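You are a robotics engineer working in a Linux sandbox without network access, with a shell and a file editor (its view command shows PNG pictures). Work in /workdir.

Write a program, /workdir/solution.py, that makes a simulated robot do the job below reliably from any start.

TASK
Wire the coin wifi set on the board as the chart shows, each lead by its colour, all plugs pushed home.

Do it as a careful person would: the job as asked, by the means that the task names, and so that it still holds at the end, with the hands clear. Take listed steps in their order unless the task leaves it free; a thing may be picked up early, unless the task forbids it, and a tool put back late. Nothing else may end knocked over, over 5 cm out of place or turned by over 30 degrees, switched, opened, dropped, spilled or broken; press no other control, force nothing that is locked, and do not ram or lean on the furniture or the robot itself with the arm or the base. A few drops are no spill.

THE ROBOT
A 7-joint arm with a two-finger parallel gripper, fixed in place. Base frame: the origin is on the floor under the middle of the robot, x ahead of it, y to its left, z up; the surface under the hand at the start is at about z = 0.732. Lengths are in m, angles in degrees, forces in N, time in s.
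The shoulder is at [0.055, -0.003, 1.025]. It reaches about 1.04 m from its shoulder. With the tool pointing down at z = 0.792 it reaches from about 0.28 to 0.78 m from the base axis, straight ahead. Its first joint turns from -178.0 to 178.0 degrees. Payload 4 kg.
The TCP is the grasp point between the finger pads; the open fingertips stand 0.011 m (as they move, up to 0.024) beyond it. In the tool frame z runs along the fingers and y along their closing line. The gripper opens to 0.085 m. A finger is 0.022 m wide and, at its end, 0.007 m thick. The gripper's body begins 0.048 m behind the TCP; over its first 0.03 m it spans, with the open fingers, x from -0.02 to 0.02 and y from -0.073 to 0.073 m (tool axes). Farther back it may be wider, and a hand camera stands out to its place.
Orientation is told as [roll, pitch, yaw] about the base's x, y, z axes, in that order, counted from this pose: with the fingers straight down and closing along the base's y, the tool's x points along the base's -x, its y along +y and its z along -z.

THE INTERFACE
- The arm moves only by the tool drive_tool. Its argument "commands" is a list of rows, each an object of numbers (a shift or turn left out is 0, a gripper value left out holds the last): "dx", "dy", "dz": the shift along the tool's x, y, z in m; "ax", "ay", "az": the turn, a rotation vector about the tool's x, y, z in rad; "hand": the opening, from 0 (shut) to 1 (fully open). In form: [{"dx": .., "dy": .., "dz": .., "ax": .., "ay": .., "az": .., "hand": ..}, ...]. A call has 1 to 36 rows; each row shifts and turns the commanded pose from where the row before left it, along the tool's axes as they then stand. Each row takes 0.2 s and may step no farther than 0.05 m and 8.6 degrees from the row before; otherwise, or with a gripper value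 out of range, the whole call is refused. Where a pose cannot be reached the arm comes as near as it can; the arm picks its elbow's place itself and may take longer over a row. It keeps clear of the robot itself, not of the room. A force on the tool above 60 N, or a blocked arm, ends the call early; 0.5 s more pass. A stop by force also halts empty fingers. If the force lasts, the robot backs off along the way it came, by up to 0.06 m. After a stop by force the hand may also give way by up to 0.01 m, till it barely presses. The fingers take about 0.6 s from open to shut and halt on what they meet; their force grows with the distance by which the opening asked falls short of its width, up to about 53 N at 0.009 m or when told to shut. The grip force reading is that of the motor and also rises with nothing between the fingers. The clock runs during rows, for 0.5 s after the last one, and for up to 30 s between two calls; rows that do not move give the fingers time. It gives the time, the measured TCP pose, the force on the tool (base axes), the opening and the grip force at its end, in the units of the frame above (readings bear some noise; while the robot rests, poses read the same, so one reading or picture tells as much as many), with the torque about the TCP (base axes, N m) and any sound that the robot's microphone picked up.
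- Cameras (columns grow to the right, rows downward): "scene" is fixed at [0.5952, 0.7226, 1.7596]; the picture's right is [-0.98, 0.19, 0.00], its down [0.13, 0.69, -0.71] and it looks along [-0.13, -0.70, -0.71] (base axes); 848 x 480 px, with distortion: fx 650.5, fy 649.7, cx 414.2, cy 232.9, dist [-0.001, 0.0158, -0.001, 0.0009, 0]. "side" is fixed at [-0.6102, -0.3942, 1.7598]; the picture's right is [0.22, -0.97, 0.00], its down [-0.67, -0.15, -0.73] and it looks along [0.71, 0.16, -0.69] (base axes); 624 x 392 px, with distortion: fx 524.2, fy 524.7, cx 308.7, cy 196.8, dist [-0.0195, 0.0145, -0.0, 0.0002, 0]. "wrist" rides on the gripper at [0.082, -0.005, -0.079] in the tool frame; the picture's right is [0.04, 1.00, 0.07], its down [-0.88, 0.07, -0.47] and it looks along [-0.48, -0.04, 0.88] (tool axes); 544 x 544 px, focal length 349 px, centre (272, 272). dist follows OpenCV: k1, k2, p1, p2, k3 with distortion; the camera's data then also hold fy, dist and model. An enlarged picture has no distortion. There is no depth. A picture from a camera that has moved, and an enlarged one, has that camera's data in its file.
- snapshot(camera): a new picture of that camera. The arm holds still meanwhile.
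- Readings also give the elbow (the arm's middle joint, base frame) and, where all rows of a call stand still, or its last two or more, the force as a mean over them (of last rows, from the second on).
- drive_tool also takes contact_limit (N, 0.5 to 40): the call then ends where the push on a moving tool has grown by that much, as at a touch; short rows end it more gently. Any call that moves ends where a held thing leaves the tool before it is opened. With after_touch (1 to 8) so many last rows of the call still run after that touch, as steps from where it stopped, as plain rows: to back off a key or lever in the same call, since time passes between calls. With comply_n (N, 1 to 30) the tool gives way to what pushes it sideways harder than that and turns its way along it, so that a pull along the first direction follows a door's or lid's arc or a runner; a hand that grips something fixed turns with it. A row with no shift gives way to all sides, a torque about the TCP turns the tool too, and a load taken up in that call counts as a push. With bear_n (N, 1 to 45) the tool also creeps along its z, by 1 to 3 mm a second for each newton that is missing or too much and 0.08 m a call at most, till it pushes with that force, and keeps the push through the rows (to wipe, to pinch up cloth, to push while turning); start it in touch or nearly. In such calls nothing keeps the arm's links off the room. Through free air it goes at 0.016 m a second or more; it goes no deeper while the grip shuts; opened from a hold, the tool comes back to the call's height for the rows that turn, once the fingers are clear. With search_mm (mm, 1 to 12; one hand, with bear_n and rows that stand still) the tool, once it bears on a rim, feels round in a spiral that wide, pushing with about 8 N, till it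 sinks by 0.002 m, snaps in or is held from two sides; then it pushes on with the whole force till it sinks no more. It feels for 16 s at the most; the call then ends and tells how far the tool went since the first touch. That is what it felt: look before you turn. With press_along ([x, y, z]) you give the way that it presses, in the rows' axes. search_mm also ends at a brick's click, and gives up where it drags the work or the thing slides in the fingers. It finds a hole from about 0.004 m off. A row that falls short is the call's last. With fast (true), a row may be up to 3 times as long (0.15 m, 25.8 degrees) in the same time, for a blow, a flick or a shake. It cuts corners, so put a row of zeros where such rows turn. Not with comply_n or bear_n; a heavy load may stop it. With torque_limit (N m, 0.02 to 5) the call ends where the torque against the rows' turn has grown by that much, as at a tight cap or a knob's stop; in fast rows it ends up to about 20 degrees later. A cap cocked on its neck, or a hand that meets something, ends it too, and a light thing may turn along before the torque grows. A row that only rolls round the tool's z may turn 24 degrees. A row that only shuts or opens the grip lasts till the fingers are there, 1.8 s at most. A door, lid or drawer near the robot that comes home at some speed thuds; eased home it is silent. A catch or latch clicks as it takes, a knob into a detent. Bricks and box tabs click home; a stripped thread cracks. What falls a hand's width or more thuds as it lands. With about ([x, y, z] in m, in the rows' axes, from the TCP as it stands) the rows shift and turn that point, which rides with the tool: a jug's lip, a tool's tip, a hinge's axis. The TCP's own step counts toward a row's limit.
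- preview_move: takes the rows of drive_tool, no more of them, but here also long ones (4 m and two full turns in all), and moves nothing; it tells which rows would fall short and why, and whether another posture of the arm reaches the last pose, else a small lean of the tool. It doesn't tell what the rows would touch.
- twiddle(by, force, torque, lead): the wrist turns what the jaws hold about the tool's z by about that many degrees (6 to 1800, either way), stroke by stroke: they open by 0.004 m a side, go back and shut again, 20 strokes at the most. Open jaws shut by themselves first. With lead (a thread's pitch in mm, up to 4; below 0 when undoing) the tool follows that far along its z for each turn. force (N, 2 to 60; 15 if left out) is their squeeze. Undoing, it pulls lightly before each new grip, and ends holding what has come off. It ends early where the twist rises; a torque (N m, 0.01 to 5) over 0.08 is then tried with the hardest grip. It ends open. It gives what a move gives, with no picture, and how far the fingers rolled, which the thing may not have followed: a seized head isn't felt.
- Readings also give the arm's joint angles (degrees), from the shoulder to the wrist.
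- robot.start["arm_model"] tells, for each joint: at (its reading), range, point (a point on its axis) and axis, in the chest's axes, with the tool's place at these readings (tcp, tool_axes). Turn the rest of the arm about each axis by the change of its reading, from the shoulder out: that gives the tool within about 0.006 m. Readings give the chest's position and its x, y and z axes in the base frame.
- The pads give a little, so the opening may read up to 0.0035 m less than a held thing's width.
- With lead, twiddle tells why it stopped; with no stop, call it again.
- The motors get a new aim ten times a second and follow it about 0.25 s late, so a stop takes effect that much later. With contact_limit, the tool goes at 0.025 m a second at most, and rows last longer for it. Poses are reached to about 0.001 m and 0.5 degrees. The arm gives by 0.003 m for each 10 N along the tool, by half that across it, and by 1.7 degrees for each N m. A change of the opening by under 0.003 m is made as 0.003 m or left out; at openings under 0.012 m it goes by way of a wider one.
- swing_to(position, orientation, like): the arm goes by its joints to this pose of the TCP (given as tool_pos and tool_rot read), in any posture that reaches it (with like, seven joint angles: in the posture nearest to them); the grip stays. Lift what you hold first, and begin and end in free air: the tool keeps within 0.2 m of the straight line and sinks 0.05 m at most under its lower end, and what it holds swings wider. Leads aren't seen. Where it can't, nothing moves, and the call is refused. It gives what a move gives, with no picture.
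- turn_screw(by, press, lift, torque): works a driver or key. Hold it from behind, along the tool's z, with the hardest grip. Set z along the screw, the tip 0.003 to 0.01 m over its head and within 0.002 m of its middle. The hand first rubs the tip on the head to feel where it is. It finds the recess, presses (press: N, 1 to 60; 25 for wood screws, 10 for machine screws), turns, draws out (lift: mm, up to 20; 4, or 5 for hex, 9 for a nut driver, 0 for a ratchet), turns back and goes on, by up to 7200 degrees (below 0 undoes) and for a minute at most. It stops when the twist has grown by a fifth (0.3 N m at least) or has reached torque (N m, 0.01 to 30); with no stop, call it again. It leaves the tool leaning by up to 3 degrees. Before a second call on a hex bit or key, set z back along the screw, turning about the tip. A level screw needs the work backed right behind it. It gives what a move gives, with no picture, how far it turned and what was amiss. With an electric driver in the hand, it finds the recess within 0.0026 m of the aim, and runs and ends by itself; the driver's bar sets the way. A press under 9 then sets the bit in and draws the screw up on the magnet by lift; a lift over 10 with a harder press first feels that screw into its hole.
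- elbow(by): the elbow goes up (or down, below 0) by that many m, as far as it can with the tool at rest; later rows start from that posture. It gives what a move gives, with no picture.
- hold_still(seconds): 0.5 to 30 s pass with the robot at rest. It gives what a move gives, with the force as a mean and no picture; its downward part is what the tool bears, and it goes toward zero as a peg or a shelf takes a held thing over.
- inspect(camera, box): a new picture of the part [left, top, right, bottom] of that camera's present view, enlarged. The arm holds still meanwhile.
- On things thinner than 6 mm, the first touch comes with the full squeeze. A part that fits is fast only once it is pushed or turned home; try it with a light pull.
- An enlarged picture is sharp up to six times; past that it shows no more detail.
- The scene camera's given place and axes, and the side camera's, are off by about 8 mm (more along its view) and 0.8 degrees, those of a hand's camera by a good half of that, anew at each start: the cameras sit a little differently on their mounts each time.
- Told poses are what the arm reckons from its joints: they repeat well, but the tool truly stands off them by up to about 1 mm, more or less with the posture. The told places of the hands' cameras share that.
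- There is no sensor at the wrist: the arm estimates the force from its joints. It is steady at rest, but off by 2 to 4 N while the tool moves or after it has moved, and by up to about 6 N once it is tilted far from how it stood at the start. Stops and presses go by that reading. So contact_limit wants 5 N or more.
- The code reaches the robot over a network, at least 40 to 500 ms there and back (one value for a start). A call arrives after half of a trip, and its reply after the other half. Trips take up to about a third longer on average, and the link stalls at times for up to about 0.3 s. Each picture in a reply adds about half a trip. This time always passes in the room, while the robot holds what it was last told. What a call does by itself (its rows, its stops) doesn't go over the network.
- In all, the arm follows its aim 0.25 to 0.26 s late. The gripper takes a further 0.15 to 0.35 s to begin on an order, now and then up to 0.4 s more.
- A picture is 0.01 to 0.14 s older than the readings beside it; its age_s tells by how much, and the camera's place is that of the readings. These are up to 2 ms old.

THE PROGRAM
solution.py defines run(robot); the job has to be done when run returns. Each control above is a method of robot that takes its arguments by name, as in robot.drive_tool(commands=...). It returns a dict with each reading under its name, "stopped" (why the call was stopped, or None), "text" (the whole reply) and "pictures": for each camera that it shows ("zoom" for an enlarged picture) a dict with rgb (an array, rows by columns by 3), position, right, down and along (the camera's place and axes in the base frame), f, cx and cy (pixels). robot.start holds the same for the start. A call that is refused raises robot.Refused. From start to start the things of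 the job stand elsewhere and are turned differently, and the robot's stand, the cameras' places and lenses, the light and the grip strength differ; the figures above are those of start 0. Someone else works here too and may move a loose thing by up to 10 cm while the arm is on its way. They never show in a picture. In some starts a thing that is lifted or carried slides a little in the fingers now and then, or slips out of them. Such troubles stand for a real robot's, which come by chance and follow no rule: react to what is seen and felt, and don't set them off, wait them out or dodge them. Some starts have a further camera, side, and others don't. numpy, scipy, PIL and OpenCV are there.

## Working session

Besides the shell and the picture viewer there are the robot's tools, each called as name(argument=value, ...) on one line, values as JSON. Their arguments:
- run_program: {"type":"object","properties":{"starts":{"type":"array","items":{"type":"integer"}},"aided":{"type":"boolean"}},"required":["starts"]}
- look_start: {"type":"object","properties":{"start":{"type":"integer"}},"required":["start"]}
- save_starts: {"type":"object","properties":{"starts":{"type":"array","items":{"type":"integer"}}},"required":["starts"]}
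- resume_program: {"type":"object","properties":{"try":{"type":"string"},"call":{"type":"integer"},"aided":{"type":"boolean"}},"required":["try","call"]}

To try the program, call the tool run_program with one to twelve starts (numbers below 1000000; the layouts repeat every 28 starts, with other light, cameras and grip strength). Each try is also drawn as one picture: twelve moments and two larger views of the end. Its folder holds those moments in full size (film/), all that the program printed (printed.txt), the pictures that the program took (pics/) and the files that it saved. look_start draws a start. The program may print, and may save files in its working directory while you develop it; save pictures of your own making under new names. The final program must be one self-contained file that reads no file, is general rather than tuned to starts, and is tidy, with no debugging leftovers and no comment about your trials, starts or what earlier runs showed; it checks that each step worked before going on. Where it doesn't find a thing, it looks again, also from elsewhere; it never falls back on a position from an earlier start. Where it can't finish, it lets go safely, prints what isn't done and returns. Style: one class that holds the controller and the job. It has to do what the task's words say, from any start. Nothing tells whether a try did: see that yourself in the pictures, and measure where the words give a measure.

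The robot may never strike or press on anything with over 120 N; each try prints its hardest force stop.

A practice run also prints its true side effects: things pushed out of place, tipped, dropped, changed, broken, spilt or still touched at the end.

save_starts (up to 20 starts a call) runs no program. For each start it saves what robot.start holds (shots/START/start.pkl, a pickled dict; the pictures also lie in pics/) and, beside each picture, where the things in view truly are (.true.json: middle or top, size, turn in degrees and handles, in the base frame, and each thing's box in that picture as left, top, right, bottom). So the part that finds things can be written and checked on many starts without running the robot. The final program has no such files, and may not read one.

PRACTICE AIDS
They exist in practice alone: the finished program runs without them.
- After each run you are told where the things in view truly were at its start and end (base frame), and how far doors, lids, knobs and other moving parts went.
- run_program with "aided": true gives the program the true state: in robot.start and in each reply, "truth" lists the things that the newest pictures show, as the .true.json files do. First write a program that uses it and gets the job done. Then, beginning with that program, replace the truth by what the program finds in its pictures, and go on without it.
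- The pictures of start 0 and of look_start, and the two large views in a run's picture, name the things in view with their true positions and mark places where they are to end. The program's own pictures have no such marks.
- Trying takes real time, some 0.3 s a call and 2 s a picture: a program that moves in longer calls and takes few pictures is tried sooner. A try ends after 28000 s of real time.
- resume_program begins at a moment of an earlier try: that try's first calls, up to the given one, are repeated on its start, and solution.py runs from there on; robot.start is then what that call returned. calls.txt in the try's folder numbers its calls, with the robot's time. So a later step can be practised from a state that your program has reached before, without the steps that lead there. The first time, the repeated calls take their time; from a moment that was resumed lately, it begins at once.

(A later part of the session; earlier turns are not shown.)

```bash
cd /workdir && cat parts/p5_plan.py
```

```text
    # ------------------------------------------------------------------ planning

    def relief(self, points, ends=(-0.415, 0.45)):
        """The height of everything rigid under these points; the ground behind and beside the board counts as taken."""
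        x, y, _ = self.local(points).T
        beside = np.maximum(np.clip(3 * (y - 0.085), 0, 0.3), 0.11 * ((x < ends[0]) | (x > ends[1])))
        height = np.maximum(self.floor(points), self.origin[2] + beside)
        for socket in self.seated:
            near = np.linalg.norm(points[:, :2] - self.sockets[socket][:2], axis=1) < 0.013
            height[near] = self.sockets[socket][2] + BODY + BOOT + 0.005
        return height

    def hand_points(self, opening):
        """Points on the surface of the fingers, and of the rest of the hand."""
        groups = [], []
        for box in self.hand_boxes(opening):
            finger = box[2, 1] > 0
            lines = [np.linspace(low, high, 2 + int((high - low) / (0.008 if finger else 0.02))) for low, high in box]
            grid = np.array(list(itertools.product(*lines)))
            groups[not finger].append(grid[(grid[..., None] == box).any((1, 2))])
        return [np.vstack(group) for group in groups]

    def clutter(self, p, R, opening, points, back=Z):
        """What it costs that the hand meets these points of leads on the last of its way to a pose."""
        boxes = np.vstack([self.hand_boxes(opening), [[(-0.011, 0.011), (-opening / 2, opening / 2), (-0.03, 0.0235)]]])
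        boxes += np.outer([1.5, 0, 1.5], [-MM, MM])
        inside = np.zeros((len(points), len(boxes)), bool)
        for rise in (0, 0.01, 0.025):
            local = ((points - p - rise * back) @ R)[:, None]
            inside |= ((local > boxes[..., 0]) & (local < boxes[..., 1])).all(-1)
        fingers = boxes[:, 2, 1] > 0
        return 4 * np.tanh(inside[:, fingers].any(1).sum() / 20) + min(1, inside[:, ~fingers].any(1).sum() / 200)

    def strain(self, p, R, roll, rest):
        """What a pose costs for nearness to the arm's limits and to rigid things; infinite if it is barred."""
        (joints, _), reach = self.postures(p, R)
        points = p + rest @ R.T
        room = (points[:, 2] - self.relief(points)).min()
        if not 0.255 < reach < 0.728 or joints[5] > 118 or room < 0.001:
            return np.inf
        excess = np.array([(0.32 - reach) / 0.05, (reach - 0.69) / 0.04, (joints[5] - 100) / 18, (0.016 - room) / 0.015,
                           (0.006 - room) / 0.004, (abs(roll) - 120) / 90])
        return (np.maximum(excess, 0) ** 2).sum()

    def rolls(self, p, R):
        roll = self.roll(p, R)[1]
        return [value for value in (roll, roll - 360 * np.sign(roll)) if abs(value) < 200]

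    def above(self, p, R, roll):
        """The stop in free air from which the hand comes down to a pose."""
        return self.stop(*self.eased(np.r_[p[:2], max(self.origin[2] + CLEAR, p[2] + 0.05)], R, 0.02), roll)

    def repeat(self, p, R):
        """What it costs that grips like this one have failed."""
        return sum(0.5 + (np.abs(R - R0).max() < 0.2) for p0, R0 in self.tried if np.linalg.norm(p - p0) < 0.02)

    def girth(self, plug, line):
        """The size of a plug's body along a line across it."""
        sizes = np.array(PLUGS[plug.kind][:2]) * MM * self.scale
        return sizes[0] if plug.kind in ROUND else abs(line @ plug.axes[:, 1:]) @ sizes

    @staticmethod
    def edgewise(plug):
        return bool(plug and plug.kind not in ROUND and abs(plug.axes[2, 1]) > abs(plug.axes[2, 2]))

    @staticmethod
    def settlings(plug, line):
        """The angles by which a plug may roll as the fingers shut on it along this line, the likeliest first."""
        if plug.kind in ROUND:
            return [0.0]
        skew = (heading(line @ plug.axes[:, 1:]) + 90) % 180 - 90
        past_edge, flat = abs(skew) - heading(PLUGS[plug.kind]), [skew, skew - np.copysign(90, skew)]
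        return [0.0] + flat if abs(past_edge) < 12 else flat[::-1 if past_edge > 0 else 1] + [0.0]

    def holds(self, plug):
        """The ways to take a plug by the rear of its body, with the tool at a slant to it."""
        axis, level = plug.axis, unit(np.cross(Z, plug.axis))
        lines = [plug.axes[:, 1], plug.axes[:, 2]] + [turn(axis, angle) @ level for angle in range(-75, 91, 15)]
        for k, line in enumerate(lines):
            square = abs(line @ plug.axes[:, 1:]).max()
            if abs(line[2]) > 0.7 or (k > 1 and square > (0.9 if plug.kind in ROUND else 0.98)):
                continue
            cost = 0.7 * (k > 1 and plug.kind not in ROUND) + line[2] ** 2
            for side, slant, way in itertools.product((1, -1), np.radians(np.arange(30, 76, 3)), (1, -1)):
                up = side * np.cross(axis, line)
                z, ahead = axis * np.cos(slant) - up * np.sin(slant), axis * np.sin(slant) + up * np.cos(slant)
                if z[2] < -0.45:
                    heel = plug.middle + axis * (BODY * self.scale / 2 - 0.003 - 0.022 * np.sin(slant))
                    heel -= up * min(self.girth(plug, up) / 2 - MM, 5 * MM)
                    R = np.stack([np.cross(way * line, z), way * line, z], 1)
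                    yield Record(p=heel + 0.011 * ahead - 0.0235 * z, R=R, up=up, gap=self.girth(plug, line),
                                 settling=self.settlings(plug, line)[0], back=unit(Z - line * line[2]) if abs(axis[2]) < 0.6 else -z,
                                 cost=cost + ((np.degrees(slant) - 45) / 35) ** 2 + 0.6 * (R[:, 0] @ axis > 0))

    @staticmethod
    def swerves(plug, hold):
        """The bearings, from the front, at which the hand can stand to the socket while the plug fits it."""
        if plug.kind in ROUND:
            return range(-50, 51, 25)
        broad = turn(plug.axis, hold.settling) @ plug.axes[:, 1]
        angle = -np.degrees(np.arctan2(broad @ hold.up, broad @ np.cross(plug.axis, hold.up)))
        return [value for value in (angle - 180, angle, angle + 180) if abs(value) <= 100]

    def seat(self, plug, hold, socket, swerve):
        """The tool's pose with the held plug home, the tool leaning back toward the robot and swerved about the socket."""
        up = -turn(Z, swerve) @ self.axes[:, 1]
        change = np.stack([-Z, up, np.cross(-Z, up)], 1) @ np.stack([plug.axis, hold.up, np.cross(plug.axis, hold.up)])
        return self.sockets[socket] + BODY * self.scale / 2 * Z + change @ (hold.p - plug.middle), change @ hold.R

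    def anchor(self, colour):
        """The mouth of the socket that already holds one end of the lead."""
        return next((self.sockets[socket] for socket in CHART[colour] if socket in self.seated), None)

    def neighbours(self, plug, leads):
        """The points of leads round a plug, without those that the plug itself gives."""
        kept = []
        for colour, points in leads.items():
            own, offsets = colour == plug.colour, points - plug.middle
            spine = np.linspace(-0.036 if own else -0.012, 0.024, 16)[:, None] * plug.axis
            apart = np.linalg.norm((offsets[:, None] - spine) * [1, 1, 0.3], axis=-1).min(1)
            least = 0.014 if own else PLUGS[plug.kind][0] * MM / 2 + (2 * MM if colour == "white" else -MM)
            reach = np.where(points[:, 2] > self.origin[2] + 0.02, 0.2, 0.05)
            kept.append(points[(apart > least) & (np.linalg.norm(offsets, axis=1) < reach)])
        return np.vstack(kept)

    @staticmethod
    def burden(plug, leads):
        """What it costs that other leads cross the cable close behind a plug, where they would ride on it."""
        others = np.vstack([points for colour, points in leads.items() if colour != plug.colour])
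        own = leads[plug.colour][(leads[plug.colour] - plug.middle) @ plug.axis < -BODY / 2]
        crossed = own[cKDTree(others).query_ball_point(own, 0.008, return_length=True) > 8]
        return 2 * (1 - np.linalg.norm(crossed - plug.middle, axis=1).min(initial=0.09) / 0.09)

    def tail_places(self, colour, socket, swerve):
        """Where the lead's other end can be laid, beside the hand's way to the socket; the better place first."""
        (x, y, _), reach, places = self.local(self.sockets[socket]), LENGTHS[colour] - 0.02, []
        onward = sum(self.local(self.sockets[other])[0] - x for other in CHART[colour])
        for side in (1, -1):
            angle = np.radians(max(35, (55 if reach < 0.25 else 45) + side * swerve))
            u, v = x + side * reach * np.sin(angle), max(-0.23, y - reach * np.cos(angle))
            cost = 0.4 * (side * onward < 0) + 10 * max(0, abs(u) - 0.35) + 20 * max(0, v + 0.12)
            places.append(Record(side=side, x=np.clip(u, -0.35, 0.35), y=min(v, -0.12), cost=cost))
        return sorted(places, key=lambda place: place.cost)

    def options(self, plug, socket, leads, holds=None):
        """All pairs of a hold and a seat that seem free and within reach, the best first."""
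        near, anchor, mouth = self.neighbours(plug, leads), self.anchor(plug.colour), self.sockets[socket]
        others = np.vstack([points for colour, points in leads.items() if colour != plug.colour])
        others = others[(others[:, 2] > self.origin[2] + 0.02) & (np.linalg.norm(others - mouth, axis=1) < 0.16)]
        rest, fingers, found = self.hand_points(0.025)[1], self.hand_points(0.0)[0], []
        for hold in sorted(holds or self.holds(plug), key=lambda hold: hold.cost):
            bound = min([7] + [option.cost for option in found]) + 1.5
            starts = [(self.strain(hold.p, hold.R, roll, rest), roll) for roll in self.rolls(hold.p, hold.R)]
            if hold.cost + starts[0][0] > bound:
                continue
            openings = []
            for margin, cost in ((0.009, 0.0), (0.005, 0.3)):
                spread = (hold.gap + margin) / 2 * Y
                tips = hold.p + np.vstack([fingers[fingers[:, 1] >= 0] + spread, fingers[fingers[:, 1] <= 0] - spread]) @ hold.R.T
                room = (tips[:, 2] - self.relief(tips, (-1, 1))).min()
                if room > -2.5 * MM:
                    cost += self.clutter(hold.p, hold.R, hold.gap + margin, near, hold.back) + max(0, -MM - room) / MM
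                    openings.append((cost, hold.gap + margin, room))
            hold.clutter, hold.opening, hold.room = min(openings, default=(np.inf, 0, 0))
            for swerve in self.swerves(plug, hold):
                p, R = self.seat(plug, hold, socket, swerve)
                shared = hold.cost + hold.clutter + self.repeat(hold.p, hold.R) + (swerve / 100) ** 2
                if anchor is None:
                    shared += self.tail_places(plug.colour, socket, swerve)[0].cost
                else:
                    shared += max(0, unit(R[:2, 2]) @ unit((mouth - anchor)[:2])) ** 2
                if shared > bound:
                    continue
                shared += 0.3 * self.clutter(p, R, hold.gap, others, -R[:, 2])
                for (start, roll0), roll1 in itertools.product(starts, self.rolls(p, R)):
                    cost = shared + start + self.strain(p, R, roll1, rest) + ((roll1 - roll0) / 260) ** 2
                    if cost < bound:
                        found.append(Record(plug=plug, socket=socket, leads=leads, hold=hold, p=p, R=R,
                                            rolls=(roll0, roll1), swerve=swerve, cost=cost))
        return sorted(found, key=lambda option: option.cost)

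    def effort(self, plug, socket, leads):
        return min([8] + [option.cost for option in self.options(plug, socket, leads)])

    def eased(self, p, R, margin=0.05):
        """A pose in free air, with the tool leaned as far as needed for the wrist to be within reach."""
        outward = unit((p - self.shoulder) * [1, 1, 0])
        for _ in range(50):
            (joints, _), reach = self.postures(p, R)
            if 0.26 + margin < reach < 0.735 - margin and joints[5] < 120 - 300 * margin:
                break
            R = turn(unit(np.cross(Z + (outward if reach <= 0.26 + margin else -outward), R[:, 2])), 2) @ R
        return p, R

    def first_ways(self, option, hover):
        """Stops that hang a lead clear of the others, lay its tail aside and bring the plug in low from the front."""
        hold, plug, (roll0, roll1) = option.hold, option.plug, option.rolls
        length, start = LENGTHS[plug.colour], self.local(plug.middle)[0]
        middle = np.clip(np.median(np.r_[self.local(option.leads[plug.colour])[:, 0], start]), start - length / 2, start + length / 2)
        hang = self.place(np.clip(middle, -0.3, 0.3), -0.18, min(length + 0.06, 0.39))
        entry = hover - 0.06 * self.axes[:, 1], option.R, roll1
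        for tail in self.tail_places(plug.colour, option.socket, option.swerve):
            twist = 70 * tail.side + option.swerve
            lay = self.eased(self.place(tail.x - 0.07 * tail.side, tail.y - 0.02, min(length + 0.01, 0.39)),
                             turn(Z, -twist) @ self.upright(option.R))
            for R in (turn(unit(np.cross(plug.axis, Z)), 15) @ hold.R, self.upright(hold.R, 0.6)) if tail.cost < 1.5 else ():
                yield [self.stop(*self.eased(hang, R), roll0), self.stop(*lay, roll1 - twist), entry]
        yield [self.stop(hover - 0.14 * self.axes[:, 1] + 0.04 * Z, self.upright(option.R, 0.5), roll1), entry]

    def second_ways(self, option, hover):
        """Stops that bring a lead's second plug round the front and down from above, so that the slack falls behind."""
        colour, mouth, roll = option.plug.colour, self.sockets[option.socket], option.rolls[1]
        span = self.anchor(colour) - mouth
        reach = LENGTHS[colour] - 0.07 - 0.02 * abs(option.swerve) / 90 - 0.01 * len(self.tried)
        rise = np.sqrt(np.clip(reach * abs(reach) - span @ span, 0.02 ** 2, 0.13 ** 2))
        front = self.place(self.local(mouth + 0.03 * unit(span))[0], -0.13, 0.06 + 0.4 * rise)
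        for tilt in (turn(self.axes[:, 0], -28 + abs(option.swerve) / 9), np.eye(3)):
            over = hover + (tilt - np.eye(3)) @ (option.p - mouth) + rise * Z
            yield [self.stop(*self.eased(p, tilt @ option.R), roll) for p in (front, over)]

    def cleared(self, poses, points):
        """The poses, kept within reach and lifted wherever these points of the tool would come near something rigid."""
        poses = [self.eased(p, R, 0.015) for p, R in poses]
        lifts = np.array([max(0, (self.relief(q) - q[:, 2]).max() + 0.005) for q in (p + points @ R.T for p, R in poses)])
        apart = abs(np.subtract.outer(np.arange(len(poses)), np.arange(len(poses))))
        return [(p + lift * Z, R) for (p, R), lift in zip(poses, (lifts - 0.012 * np.maximum(apart - 1, 0)).max(1))]

    def can_follow(self, p, R, roll, onward):
        """Whether the arm can come down to this pose from where it is, and go on through the others."""
        return self.reachable(self.route([self.here(), self.above(p, R, roll)]) + [(p, R)] * 5 + onward)

    def choose(self, options):
        """The best option whose whole way the arm can follow."""
        for _ in range(min(8, len(options))):
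            option = min(options, key=lambda option: option.cost)
            hold, plug, length = option.hold, option.plug, PLUGS[option.plug.kind][5] * MM
            tip = (plug.middle + (BODY / 2 + length) * self.scale * plug.axis - hold.p) @ hold.R
            points = np.vstack(self.hand_points(hold.gap + 0.006) + [tip + 0.008 * np.array([X, Y, -X, -Y]) @ option.R])
            lift, hover = (hold.p + 0.03 * Z, hold.R, option.rolls[0]), option.p + (length + 0.008) * Z
            for stops in self.first_ways(option, hover) if self.anchor(plug.colour) is None else self.second_ways(option, hover):
                poses = self.route([lift] + stops + [(hover, option.R, option.rolls[1])], 0.02, 7)
                option.route = self.cleared([lift[:2]] + poses, points) + [(hover, option.R)]
                if self.can_follow(hold.p, hold.R, option.rolls[0], option.route + [(option.p - 0.004 * Z, option.R)]):
                    return option
            options = [other for other in options if other is not option]
            for other in options:
                other.cost += 0.6 * (np.abs(np.subtract(other.rolls, option.rolls)).max() < 35)
        return None

    def free_places(self, colour, socket, leads, plug):
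        """Where the lead's loose plug would lie well to be taken to the socket; the best place first."""
        anchor, length, edgewise, places, bend = self.anchor(colour), LENGTHS[colour], self.edgewise(plug), [], 0
        if plug and anchor is not None:
            bend = np.clip((heading(plug.axis) - heading(plug.middle - anchor) + 180) % 360 - 180, -35, 35)
        for angle, yaw in itertools.product((-65, -45, -22, 0, 22, 45, 65), (0,) if anchor is None else (-70, -35, 0, 35, 70)):
            way = -turn(Z, angle) @ self.axes[:, 1]
            if anchor is None:
                middle = self.place(0.7 * self.local(self.sockets[socket])[0] + angle / 400, -0.13, 0) + 0.07 * way
            else:
                x, y, z = self.local(anchor)
                middle = self.place(x, y, 0) + way * min(length - 0.03 - z - (yaw / 400) ** 2, (0.21 + y) / np.cos(np.radians(angle)))
            place = self.laid_flat(Record(colour=colour, kind=SOCKETS[socket][2], middle=middle, axis=turn(Z, yaw) @ way))
            x, y, _ = self.local(middle)
            place.cost = 20 * max(0, y + 0.14) + 40 * max(0, abs(x) - 0.33) + ((yaw - bend) / (250 * length)) ** 2
            place.cost += sum(np.linalg.norm(middle - spot) < 0.04 for spot in self.shunned)
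            place.cost += 0 if anchor is None else 3 * (length - np.linalg.norm(middle - anchor)) + np.linalg.norm(middle - self.sockets[socket])
            places.append(place)
        weighed, others = [], {**leads, colour: np.zeros((0, 3))}
        for place in sorted(places, key=lambda place: place.cost)[:24]:
            if sum(other.cost < place.cost + 0.5 for other in weighed) < 3:
                place.cost += self.effort(place, socket, others) / (1 + edgewise)
                if edgewise:
                    place.axes, place.middle = place.axes @ turn(X, 90), place.middle + 2 * MM * Z
                    place.cost += self.effort(place, socket, others) / 2
                weighed.append(place)
        return sorted(weighed, key=lambda place: place.cost)

    def stretches(self, colour, plug, own):
        """Places to take a lead by: near its loose plug if that is known, else far from its fixed end."""
        anchor, tree = self.anchor(colour), cKDTree(own)
        if plug:
            axis = unit(plug.axis * [1, 1, 0])
            yield Record(middle=plug.middle, axis=axis, span=0, cost=0.3, size=self.girth(plug, np.cross(Z, axis)))
            yield Record(middle=plug.middle - 0.026 * plug.axis, axis=axis, span=0.026, cost=0.2, size=0.005)
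        for seed in own[np.unique(np.round(own / 0.012), axis=0, return_index=True)[1]]:
            middle = own[tree.query_ball_point(seed, 0.008)].mean(0)
            stretch = own[tree.query_ball_point(middle, 0.016), :2] - middle[:2]
            spread, directions = np.linalg.eigh(stretch.T @ stretch / len(stretch))
            onward = plug.middle - middle if plug else middle - (np.median(own, 0) if anchor is None else anchor)
            span = np.linalg.norm(onward)
            behind = not plug or span > 0.06 or onward @ plug.axis > 0.02
            if behind and spread[0] < 0.003 ** 2 and spread[1] > 0.006 ** 2 and 0.03 < span < LENGTHS[colour]:
                yield Record(middle=middle, axis=np.r_[directions[:, 1], 0] * np.copysign(1, directions[:, 1] @ onward[:2]), size=CABLE,
                             span=span, cost=abs(span - 0.035) / 0.03 if plug else (LENGTHS[colour] - span) / 0.05)

    def pinches(self, colour, plug, leads):
        """Ways to take a lead from above in order to shift it, the best first."""
        found, parts = [], sorted(self.stretches(colour, plug, leads[colour]), key=lambda part: part.cost)[:30]
        for part, (margin, extra) in itertools.product(parts, ((0.011, 0.0), (0.006, 0.6))):
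            opening = part.size + margin
            fingers, rest = self.hand_points(opening)
            near = self.neighbours(Record(colour=colour, kind="jack", middle=part.middle, axis=part.axis), leads)
            low_enough = max(part.middle[2] + 0.3 * part.size - 0.0027, self.floor(part.middle) + MM)
            for way, (lean, tilt) in itertools.product((1, -1), ((0, 0), (-25, 0), (25, 0), (0, -20), (0, 20))):
                line = way * turn(part.axis, tilt) @ np.cross(Z, part.axis)
                z = turn(line, lean) @ turn(part.axis, tilt) @ -Z
                p, R = part.middle - 0.012 * z, np.stack([np.cross(line, z), line, z], 1)
                tips = p + fingers @ R.T
                p = p + max(0, (self.relief(tips) - tips[:, 2]).max()) * Z
                if p[2] + 0.0235 * z[2] - 0.011 * abs(R[2, 0]) < low_enough:
                    roll = self.roll(p, R)[1]
                    cost = part.cost + extra + abs(lean + tilt) / 40 + (roll / 200) ** 2 + self.repeat(p, R)
                    cost += self.strain(p, R, roll, rest) + self.clutter(p, R, opening, near)
                    found.append(Record(cost=cost, part=part, p=p, R=R, roll=roll, opening=opening))
        return sorted((pinch for pinch in found if np.isfinite(pinch.cost)), key=lambda pinch: pinch.cost)

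    def shift_way(self, pinch, goal, known, tip_over):
        """Poses that lay a pinched lead so that its loose plug comes near the goal, if asked tipped onto its broad side."""
        part, anchor, (fingers, rest) = pinch.part, self.anchor(goal.colour), self.hand_points(0.025)
        end = goal.middle - goal.axis * (min(part.span, 0.06) if known else 0.03)
        if anchor is not None:
            reach = LENGTHS[goal.colour] - 0.03 - part.span if known else part.span + 0.02
            end += unit((end - anchor) * [1, 1, 0]) * min(0.015, max(reach, 0.07) - np.linalg.norm((end - anchor)[:2]))
        yaw = (heading(goal.axis) - heading(part.axis) + 180) % 360 - 180
        drift = heading(pinch.p - self.shoulder) - heading(end - self.shoulder)
        roll = np.clip(pinch.roll + drift + np.clip(yaw, -100, 100), -140, 140)
        R = turn(Z, roll - drift - pinch.roll) @ self.upright(pinch.R)
        _, y, z = self.local(pinch.p)
        level = self.origin[2] + max(0.2 if anchor is None else 0.16 if y > -0.075 else 0.08, z + 0.02)
        stops = [(np.r_[pinch.p[:2], level], pinch.R, pinch.roll)]
        stops += [(np.r_[end[:2], min(level, self.origin[2] + height)], R, roll) for height in (0.11, 0.033)]
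        if tip_over and part.span < 0.045:
            tipped = [self.stop(stops[-1][0], R @ turn(X, angle), roll) for angle in (48, -48)]
            stops += sorted((stop for stop in tipped if self.strain(*stop, rest) < 5), key=lambda stop: self.strain(*stop, rest))[:1]
        return self.cleared([stops[0][:2]] + self.route(stops, 0.02, 7), np.vstack([fingers, rest]))
```

```bash
cd /workdir && cat parts/p6_job.py
```

```text
    # ------------------------------------------------------------------ handling a plug

    def rise(self):
        """Sets down what is still held, lifts the hand out of the leads, and slips off a cable that has caught on a finger."""
        if self.shut:
            self.move(np.r_[self.p[:2], self.relief(self.p[None])[0] + 0.05], contact_limit=6)
            self.grip(0.025)
        x, y, z = self.local(self.p)
        for lean, out in ((None, 0), (0, 0.13), (55, 0), (-25, 0.13), (60, -0.03)):
            if lean is not None:
                self.debug("hooked", lean)
                low = self.place(x, y - out / 4, max(z, 0.12))
                R = self.eased(low, turn(self.axes[:, 0], lean) @ self.upright(self.R), 0.015)[1]
                self.move(low, contact_limit=20)
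                self.follow([(low, R), (low - out * self.axes[:, 1], R)], contact_limit=SNAG)
            if self.p[2] > self.origin[2] + 0.25 or self.move(np.r_[self.p[:2], self.origin[2] + 0.26], contact_limit=SNAG):
                return
        self.move(self.place(x, y, 0.26), self.upright(self.R), contact_limit=35)

    def descend(self, p, R, room):
        """Lowers the open fingers to a pose; close to the ground they feel for it."""
        feel = room < 0.003
        self.move(p + 0.006 * feel * unit(p - self.p), step=0.002, contact_limit=6)
        if self.p[2] > p[2] + 0.0035:
            raise Setback("something lies under the fingers")
        self.move(np.r_[p[:2], max(self.p[2] + 0.0006, p[2] - 0.001)] if feel else p, R, step=0.003, contact_limit=10)

    def loosen(self):
        """Lifts what was just taken a little, firmly enough to free it if it is wedged."""
        self.move(self.p + 0.015 * Z, step=0.005, contact_limit=2 * TUG)

    def pick(self, option):
        """Takes the plug; gives the plan to go on with, and in it the plug's place in the tool's frame."""
        hold, plug = option.hold, option.plug
        self.tried.append((hold.p, hold.R))
        self.grip(hold.opening)
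        if not self.travel(*self.above(hold.p + 0.05 * hold.back, hold.R, option.rolls[0])):
            raise Setback("the hand can't be turned to the plug")
        if not (self.move(hold.p + 0.05 * hold.back, hold.R) and self.align(hold.p + 0.025 * hold.back, hold.R)):
            raise Setback("the plug is out of reach")
        seen = self.last_look(plug)
        if seen.fit < np.clip(0.75 - plug.fit, 0.16, 0.3) or np.linalg.norm(seen.middle - plug.middle) > 0.004:
            raise Setback("the plug has moved")
        twist = heading(seen.axes[:, 1] @ plug.axes[:, 1:])
        plug.axes, hold.settling = plug.axes @ turn(X, twist), hold.settling - twist
        shift = hold.R[:, 1] * ((seen.middle - plug.middle) @ hold.R[:, 1])
        if not self.align(hold.p + shift + 0.006 * hold.back, hold.R):
            raise Setback("something lies under the fingers")
        self.descend(hold.p + shift, hold.R, hold.room)
        middle = (plug.middle - self.p) @ hold.R * [1, 0, 1]
        self.grip(0.0)
        self.debug("grip", hold, None)
        option = self.review(option)
        if not option:
            self.grip(hold.opening)
            raise Setback("the plug is not properly in the fingers")
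        option.held = Record(colour=plug.colour, kind=plug.kind, middle=middle, axes=hold.R.T @ plug.axes @ turn(X, hold.settling))
        self.loosen()
        return option

    def review(self, option):
        """The plan that suits the way the plug has settled in the fingers, as their opening tells it."""
        hold, plug, line = option.hold, option.plug, option.hold.R[:, 1]
        ends = self.settlings(plug, line)
        angles = np.r_[ends, np.linspace(0, next(filter(None, ends), 0), 12)]
        misfits = np.array([abs(self.width + GIVE - self.girth(plug, turn(plug.axis, -angle) @ line)) for angle in angles])
        best = 0 if misfits[0] < misfits.min() + 0.0005 else misfits.argmin()
        if misfits[best] > 0.0012:
            return None
        change, hold.settling, hold.gap = (angles[best] - hold.settling + 90) % 180 - 90, angles[best], self.width
        if abs(change) < 2:
            return option
        self.debug("rolled", change)
        return self.choose([other for other in self.options(plug, option.socket, option.leads, [Record(**vars(hold))])
                            if other.rolls[0] == option.rolls[0]])

    def in_hand(self, held):
        """The held plug as the wrist camera now sees it, in the tool's frame."""
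        plug = Record(colour=held.colour, kind=held.kind, middle=self.p + self.R @ held.middle, axes=self.R @ held.axes)
        view = self.picture(plug.middle, 0.07)
        view.width += 0.003
        plug = self.snap_outline([view], [self.tint(view, plug.colour)], plug, (4, 3, 2, 1.2, 0.8, 0.8),
                                 np.r_[1, 1, 1, 0.002 + 0.05 * abs(held.axes[1])])
        self.debug("hand", view, plug, held)
        return Record(colour=held.colour, kind=held.kind, middle=(plug.middle - self.p) @ self.R * [1, 0, 1],
                      axes=self.R.T @ plug.axes) if plug.fit > 0.3 else held

    def wiggle(self, tip, kind):
        """Works a sticking plug to and fro: a flat one about its axis, a round one also sideways."""
        point, ahead = self.p + self.R @ tip, unit(self.R[:, 2] * [1, 1, 0])
        angle, sway = (4, MM) if kind in ROUND else (9, 0)
        turned = [(side, turn(Z, side * angle) @ self.R) for side in (1, 1, -1, -1, 0, 0)]
        self.drive(self.rows([(point + side * sway * ahead - R @ tip, R) for side, R in turned]), contact_limit=15)

    def press(self, tip, kind, rim):
        """Pushes the plug down, the harder the farther it is past the rim; tells whether it snapped home, and its depth."""
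        heard, start = len(self.sounds), self.p
        creep = (0.25 * unit((start - self.shoulder) * [1, 1, 0]) + 0.1 * unit(self.R[:, 2] * [1, 1, 0])) / FIRM
        self.move(start - 0.0015 * Z)
        rest, loads, depths = self.force, [0.0], [rim - (self.p + self.R @ tip)[2]]
        sides = [np.zeros(4)]  # debug

        def shove(way, gain):
            """One step down, steered against the sideways give of the arm under so much more load."""
            steer = 0.6 * (start - self.p) + (self.force - rest) / STIFF - creep * gain
            self.move(self.p + steer * [1, 1, 0] - way * Z)
            loads.append(self.force[2] - rest[2])
            depths.append(rim - (self.p + self.R @ tip)[2])
            sides.append(np.r_[((self.p - start) @ self.axes)[:2] * 1000, ((self.force - rest) @ self.axes)[:2]])  # debug

        shove(0.003, 0)
        sticking = [25, 38] if kind in ROUND else [17, 25, 33]
        full = PLUGS[kind][5] * self.scale + 2
        limits = (-0.25, 4.25, full, full + 0.6), (8, 44, 44, 16)
        while "snap" not in self.sounds[heard:] and loads[-1] < np.interp(depths[-1] / MM, *limits) and len(loads) < 24:
            if sticking and loads[-1] > sticking[0] and depths[-1] - depths[-2] < 0.5 * MM:
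                self.wiggle(tip, kind)
                self.debug("wiggle", sticking[0])
                sticking.pop(0)
            shove(0.003, max(0, loads[-1] - loads[-2]))
        snapped = "snap" in self.sounds[heard:]
        if snapped:
            shove(0.002, 0.002 * FIRM)
        depth = depths[-1]
        while loads[-1] > 3 and len(loads) < 34:
            shove(-min(loads[-1], 9) / FIRM, -min(loads[-1], 9))
        self.debug("press", depths, loads, sides)
        return "snap" in self.sounds[heard:], depth

    def sweep(self, p, R):
        """Wipes over the socket from the front with the plug's tip, to push off a cable that lies on it."""
        return all(self.align(p + self.axes @ [0, y, z] * MM, R) for y, z in ((-16, 8), (-16, 0.8), (16, 0.8), (0, 6)))

    def insert(self, held, option):
        """Pushes the held plug home. On the rim it tries round the socket's middle; stuck deep, it takes a fresh grip."""
        mouth = self.sockets[option.socket]
        tip = held.middle + (BODY / 2 + PLUGS[held.kind][5] * MM) * self.scale * held.axes[:, 0]
        R = spin(np.cross(option.R @ held.axes[:, 0], -Z)) @ option.R
        ahead, rim, regrips = unit(R[:, 2] * [1, 1, 0]), mouth[2], 0
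        for along, across in PECKS:
            if not self.align(mouth + MM * ((along - 0.5) * ahead + across * np.cross(Z, ahead) + 3 * Z) - R @ tip, R):
                return False
            snapped, depth = self.press(tip, held.kind, rim)
            while not snapped and depth > 0.0065 and regrips < 2 and self.width > option.hold.gap - 0.002:
                regrips += 1
                self.grip(option.hold.gap + 0.004)
                self.align(mouth - min(depth, 0.008) * Z - R @ tip, R)
                self.grip(0.0)
                self.debug("regrip", self.width)
                snapped, depth = self.press(tip, held.kind, rim)
            if snapped:
                return True
            self.move(self.p + max(0.002, mouth[2] + 0.005 - (self.p + self.R @ tip)[2]) * Z, step=0.005)
            if regrips or self.width <= option.hold.gap - 0.002:
                return False
            if rim - depth < mouth[2] + 0.0022:
                rim = max(rim, rim - depth)
            elif not self.sweep(mouth - R @ tip, R):
                return False
        return False

    def carry(self, poses):
        """Follows the poses with a lead in the fingers; goes on lower if the lead pulls, and gives up if it keeps pulling."""
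        for _ in range(2):
            if self.follow(poses, contact_limit=TUG):
                return True
            self.debug("tug")
            if "left the tool" in self.reply["stopped"]:
                break
            level = max(self.p[2] - 0.02, self.origin[2] + 0.14)
            poses = [(np.minimum(p, [np.inf, np.inf, level]), R) for p, R in poses[self.progress(poses):]]
        return False

    def progress(self, poses):
        return int(np.argmin([np.linalg.norm(p - self.p) + 0.05 * np.linalg.norm(R - self.R) for p, R in poses]))

    def put_back(self, option):
        """Carries the plug back along its way and lays it down."""
        if self.carry(option.route[self.progress(option.route)::-1]):
            self.move(option.hold.p + 0.004 * Z, step=0.005, contact_limit=6)
        self.grip(option.hold.opening + 0.004)

    def touch_down(self, p, R, roll, opening):
        """Brings the fingers straight down to a pose, or onto what lies there."""
        self.grip(opening)
        if not (self.travel(*self.above(p, R, roll)) and self.align(p + 0.02 * Z, R)):
            raise Setback("the lead is out of reach")
        if not self.move(p - 0.003 * Z, step=0.003, contact_limit=6):
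            self.move(self.p + 0.5 * MM * Z)

    def rake(self, plug):
        """Draws a plug that the fingers can't get round away from the board, with an edge of their shut tips."""
        out, rest = -self.axes[:, 1], self.hand_points(0.0)[1]
        tilted = self.axes @ turn(X, 35)
        p = plug.middle - 0.004 * out + tilted @ [0, 0.0056, 0.0235]
        stops = [self.stop(p, tilted * [way, -way, -1]) for way in (1, -1)]
        for stop in sorted((stop for stop in stops if self.strain(*stop, rest) < 6), key=lambda stop: abs(stop[2]))[:1]:
            self.touch_down(*stop, 0.0)
            self.debug("rake", self.local(self.p - tilted @ [0, 0.0056, 0.0235]) * 1000, self.force)
            for shift in (0.005 * out - 0.002 * Z, 0.04 * out, 0.03 * Z):
                self.move(self.p + shift, step=0.004, contact_limit=12)
                self.debug("raked", self.local(self.p - tilted @ [0, 0.0056, 0.0235]) * 1000, self.force)
            self.grip(0.025)

    def draw_out(self, colour, plug, socket, leads):
        """Takes a lead from above and lays its loose end on a free part of the table."""
        for pinch in self.pinches(colour, plug, leads)[:1]:
            if not plug or pinch.part.span > 0.035:
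                self.refresh(leads, self.close_views(pinch.part.middle, pinch.part.axis), pinch.part.middle)
        tip_over = self.edgewise(plug) and (self.anchor(colour) is None or len(self.tried) > 0)
        pinches = [pinch for pinch in self.pinches(colour, plug, leads) if not plug or pinch.cost < 6]
        for pinch, goal in itertools.product(pinches[:8], self.free_places(colour, socket, leads, plug)[:3]):
            way = self.shift_way(pinch, goal, plug is not None, tip_over)
            if not self.can_follow(pinch.p, pinch.R, pinch.roll, way):
                continue
            self.tried.append((pinch.p, pinch.R))
            self.shunned.append(goal.middle)
            self.touch_down(pinch.p, pinch.R, pinch.roll, pinch.opening)
            self.grip(0.0)
            self.debug("pinch", pinch, goal)
            self.loosen()
            self.carry(way)
            self.grip(pinch.opening + 0.004)
            self.move(self.p - 0.03 * self.R[:, 2], contact_limit=SNAG)
            return
        if plug:
            self.rake(plug)

    def loose_plugs(self, colour, kinds):
        """Surveys ever more of the table for the lead's loose plugs; yields them with the points of all leads."""
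        anchor = self.anchor(colour)
        areas = [(*self.extents.pop(colour), -0.14)] if colour in self.extents else []
        if anchor is None:
            areas += [(-0.33, 0.33, -0.14), (-0.33, 0.33, -0.03)]
        else:
            x, reach = self.local(anchor)[0], LENGTHS[colour] - 0.17
            areas += [(max(-0.33, x - reach), min(0.33, x + reach), y) for y in (-0.14, -0.02)]
        for low, high, y in areas:
            views, leads = self.survey(low, high, y)
            for other in CHART:
                if other not in self.extents and high - low > 0.6 and self.anchor(other) is None:
                    ends = self.spot_plugs(views, other, [SOCKETS[CHART[other][0]][2]], leads[other])[:2]
                    if len(ends) == 2:
                        self.extents[other] = sorted(self.local(plug.middle)[0] for plug in ends)
            plugs = self.spot_plugs(views, colour, kinds, leads[colour])[:3]
            self.debug("survey", views, leads, plugs)
            yield plugs, {name: self.thin(points) for name, points in leads.items()}

    def sockets_for(self, plug):
        """The free sockets that a plug may go to, with the cost of leaving the order of work."""
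        free = [socket for socket in CHART[plug.colour] if socket not in self.seated]
        return {socket: 2.0 * k for k, socket in enumerate(free) if SOCKETS[socket][2] == plug.kind}

    def promise(self, guess, leads):
        """What it will probably cost to go on with a roughly placed plug."""
        cost = 10 * max(0, 0.85 - guess.score) + sum(np.linalg.norm(guess.middle - spot) < 0.01 for spot in self.shunned)
        if self.anchor(guess.colour) is None:
            socket, extra = next(iter(self.sockets_for(guess).items()))
            cost += extra + self.burden(guess, leads) + self.effort(self.laid_flat(guess), socket, leads)
        return cost

    def plan(self, colour, patience):
        """Finds a loose plug of the lead and a way to bring it to a socket; shifts the lead if there is none."""
        free = [socket for socket in CHART[colour] if socket not in self.seated]
        kinds, awkward, surveys = sorted({SOCKETS[socket][2] for socket in free}), [], []

        def known(plug):
            return any(np.linalg.norm(plug.middle - other.middle) < 0.02 for other in awkward)

        for guesses, leads in self.loose_plugs(colour, kinds):
            surveys.append(leads)
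            for guess in sorted(guesses, key=lambda guess: self.promise(guess, leads)):
                if len(awkward) == len(free) or known(guess):
                    continue
                self.shunned.append(guess.middle)
                plug, views = self.measure(guess, kinds)
                if not plug or known(plug):
                    continue
                self.refresh(leads, views, plug.middle)
                for socket, extra in self.sockets_for(plug).items():
                    options = self.options(plug, socket, leads)
                    option = self.choose([option for option in options if option.cost + extra < patience])
                    self.debug("plan", plug, socket, leads, options, option)
                    if option:
                        return option
                awkward.append(plug)
            if awkward:
                self.draw_out(colour, awkward[0], next(iter(self.sockets_for(awkward[0]))), leads)
                raise Setback("its plug did not lie so that it could be taken")
        self.draw_out(colour, None, free[0], max(surveys, key=lambda leads: len(leads[colour])))
        raise Setback("its loose plug was not to be seen")

    def connect(self, colour, patience):
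        """Brings one more plug of this lead home."""
        option = self.pick(self.plan(colour, patience))
        arrived = self.carry(option.route)
        if self.width < CABLE:
            self.grip(0.025)
            raise Setback("the plug slipped out of the fingers")
        if not (arrived and self.width > option.hold.gap - 0.004 and self.insert(self.in_hand(option.held), option)):
            self.put_back(option)
            raise Setback("the plug did not go in" if arrived else "the lead was caught on the way")
        self.seated.add(option.socket)
        self.tried, self.shunned = [], []
        self.grip(option.hold.gap + 0.009)
        self.move(self.p - 0.06 * self.R[:, 2], contact_limit=SNAG)
        tail = self.tail_places(colour, option.socket, option.swerve)[0]
        self.extents[colour] = (0.7 * tail.x + 0.3 * self.local(self.sockets[option.socket])[0],) * 2

    # ------------------------------------------------------------------ the job

    def check_sockets(self):
        """Looks at every plug that was pushed home, and strikes off those that no longer are."""
        views = {name: [] for name in DEVICES}
        for pair in zip(list(DEVICES)[::2], list(DEVICES)[1::2]):
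            x, used = np.mean([DEVICES[name][0] for name in pair]) * MM, {socket.split()[0] for socket in self.seated} & set(pair)
            for side, back in ((-0.15, 0.06), (0, 0.2), (0.15, 0.06)) if used else ():
                self.look(self.place(x, -0.01, 0.055), self.place(x + side, -back, 0.36))
                for name in used:
                    views[name].append(self.picture(self.place(DEVICES[name][0] * MM, -0.01, 0.06), 0.14))
        self.debug("check", views)
        for colour, sockets in CHART.items():
            for socket in self.seated & set(sockets):
                if not (self.stands_in(views[socket.split()[0]], colour, socket)
                        or self.stands_in(self.close_views(self.sockets[socket] + 0.015 * Z, self.axes[:, 1]), colour, socket)):
                    print(f"The {colour} plug has come out of {socket}.")
                    self.seated.remove(socket)
                    self.extents.pop(colour, None)
        self.sounds = ""

    def missing(self):
        return [(colour, socket) for colour, sockets in CHART.items() for socket in sockets if socket not in self.seated]

    def attempt(self, step, *arguments):
        """Runs a step; tells whether it went through, and prints why not."""
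        try:
            step(*arguments)
        except (Setback, ValueError, IndexError, cv2.error, self.robot.Refused) as reason:
            print(f"Setback: {reason}.")
            self.why = reason if isinstance(reason, Setback) else "EXC " + traceback.format_exc().replace("\n", " ")  # debug
            return False
        return True

    def next_lead(self, setbacks, in_a_row):
        """The first unfinished lead of the chart; one that keeps failing waits till others have had their turn."""
        waiting = [colour for colour, _ in self.missing() if setbacks[colour] < 25 and sum(in_a_row.values()) < 36]
        rounds = {colour: max(in_a_row[other] // 7 for other in waiting if other in (colour, *AFTER.get(colour, ())))
                  for colour in waiting}
        return min(rounds, key=rounds.get, default=None)

    def wire(self):
        """Goes through the chart, and looks the plugs over at the end and whenever one was heard to come out."""
        setbacks, in_a_row = dict.fromkeys(CHART, 0), dict.fromkeys(CHART, 0)
        while colour := self.next_lead(setbacks, in_a_row):
            done = self.attempt(self.connect, colour, min(3 + 0.6 * in_a_row[colour], 7))
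            in_a_row[colour] = 0 if done else in_a_row[colour] + 1
            setbacks[colour] += not done
            self.attempt(self.rise)
            self.debug(*(("seated", colour) if done else ("setback", colour, self.why)))
            if "pop" in self.sounds or not self.missing():
                count = len(self.seated)
                any(self.attempt(self.check_sockets) for _ in range(2))
                setbacks[colour] += 3 * (len(self.seated) < count)

    def work(self):
        if any(self.attempt(self.find_board) for _ in range(2)):
            self.wire()
        for colour, socket in self.missing():
            print(f"Not done: the {colour} lead is not in {socket}.")


def run(robot):
    Wiring(robot).work()
```

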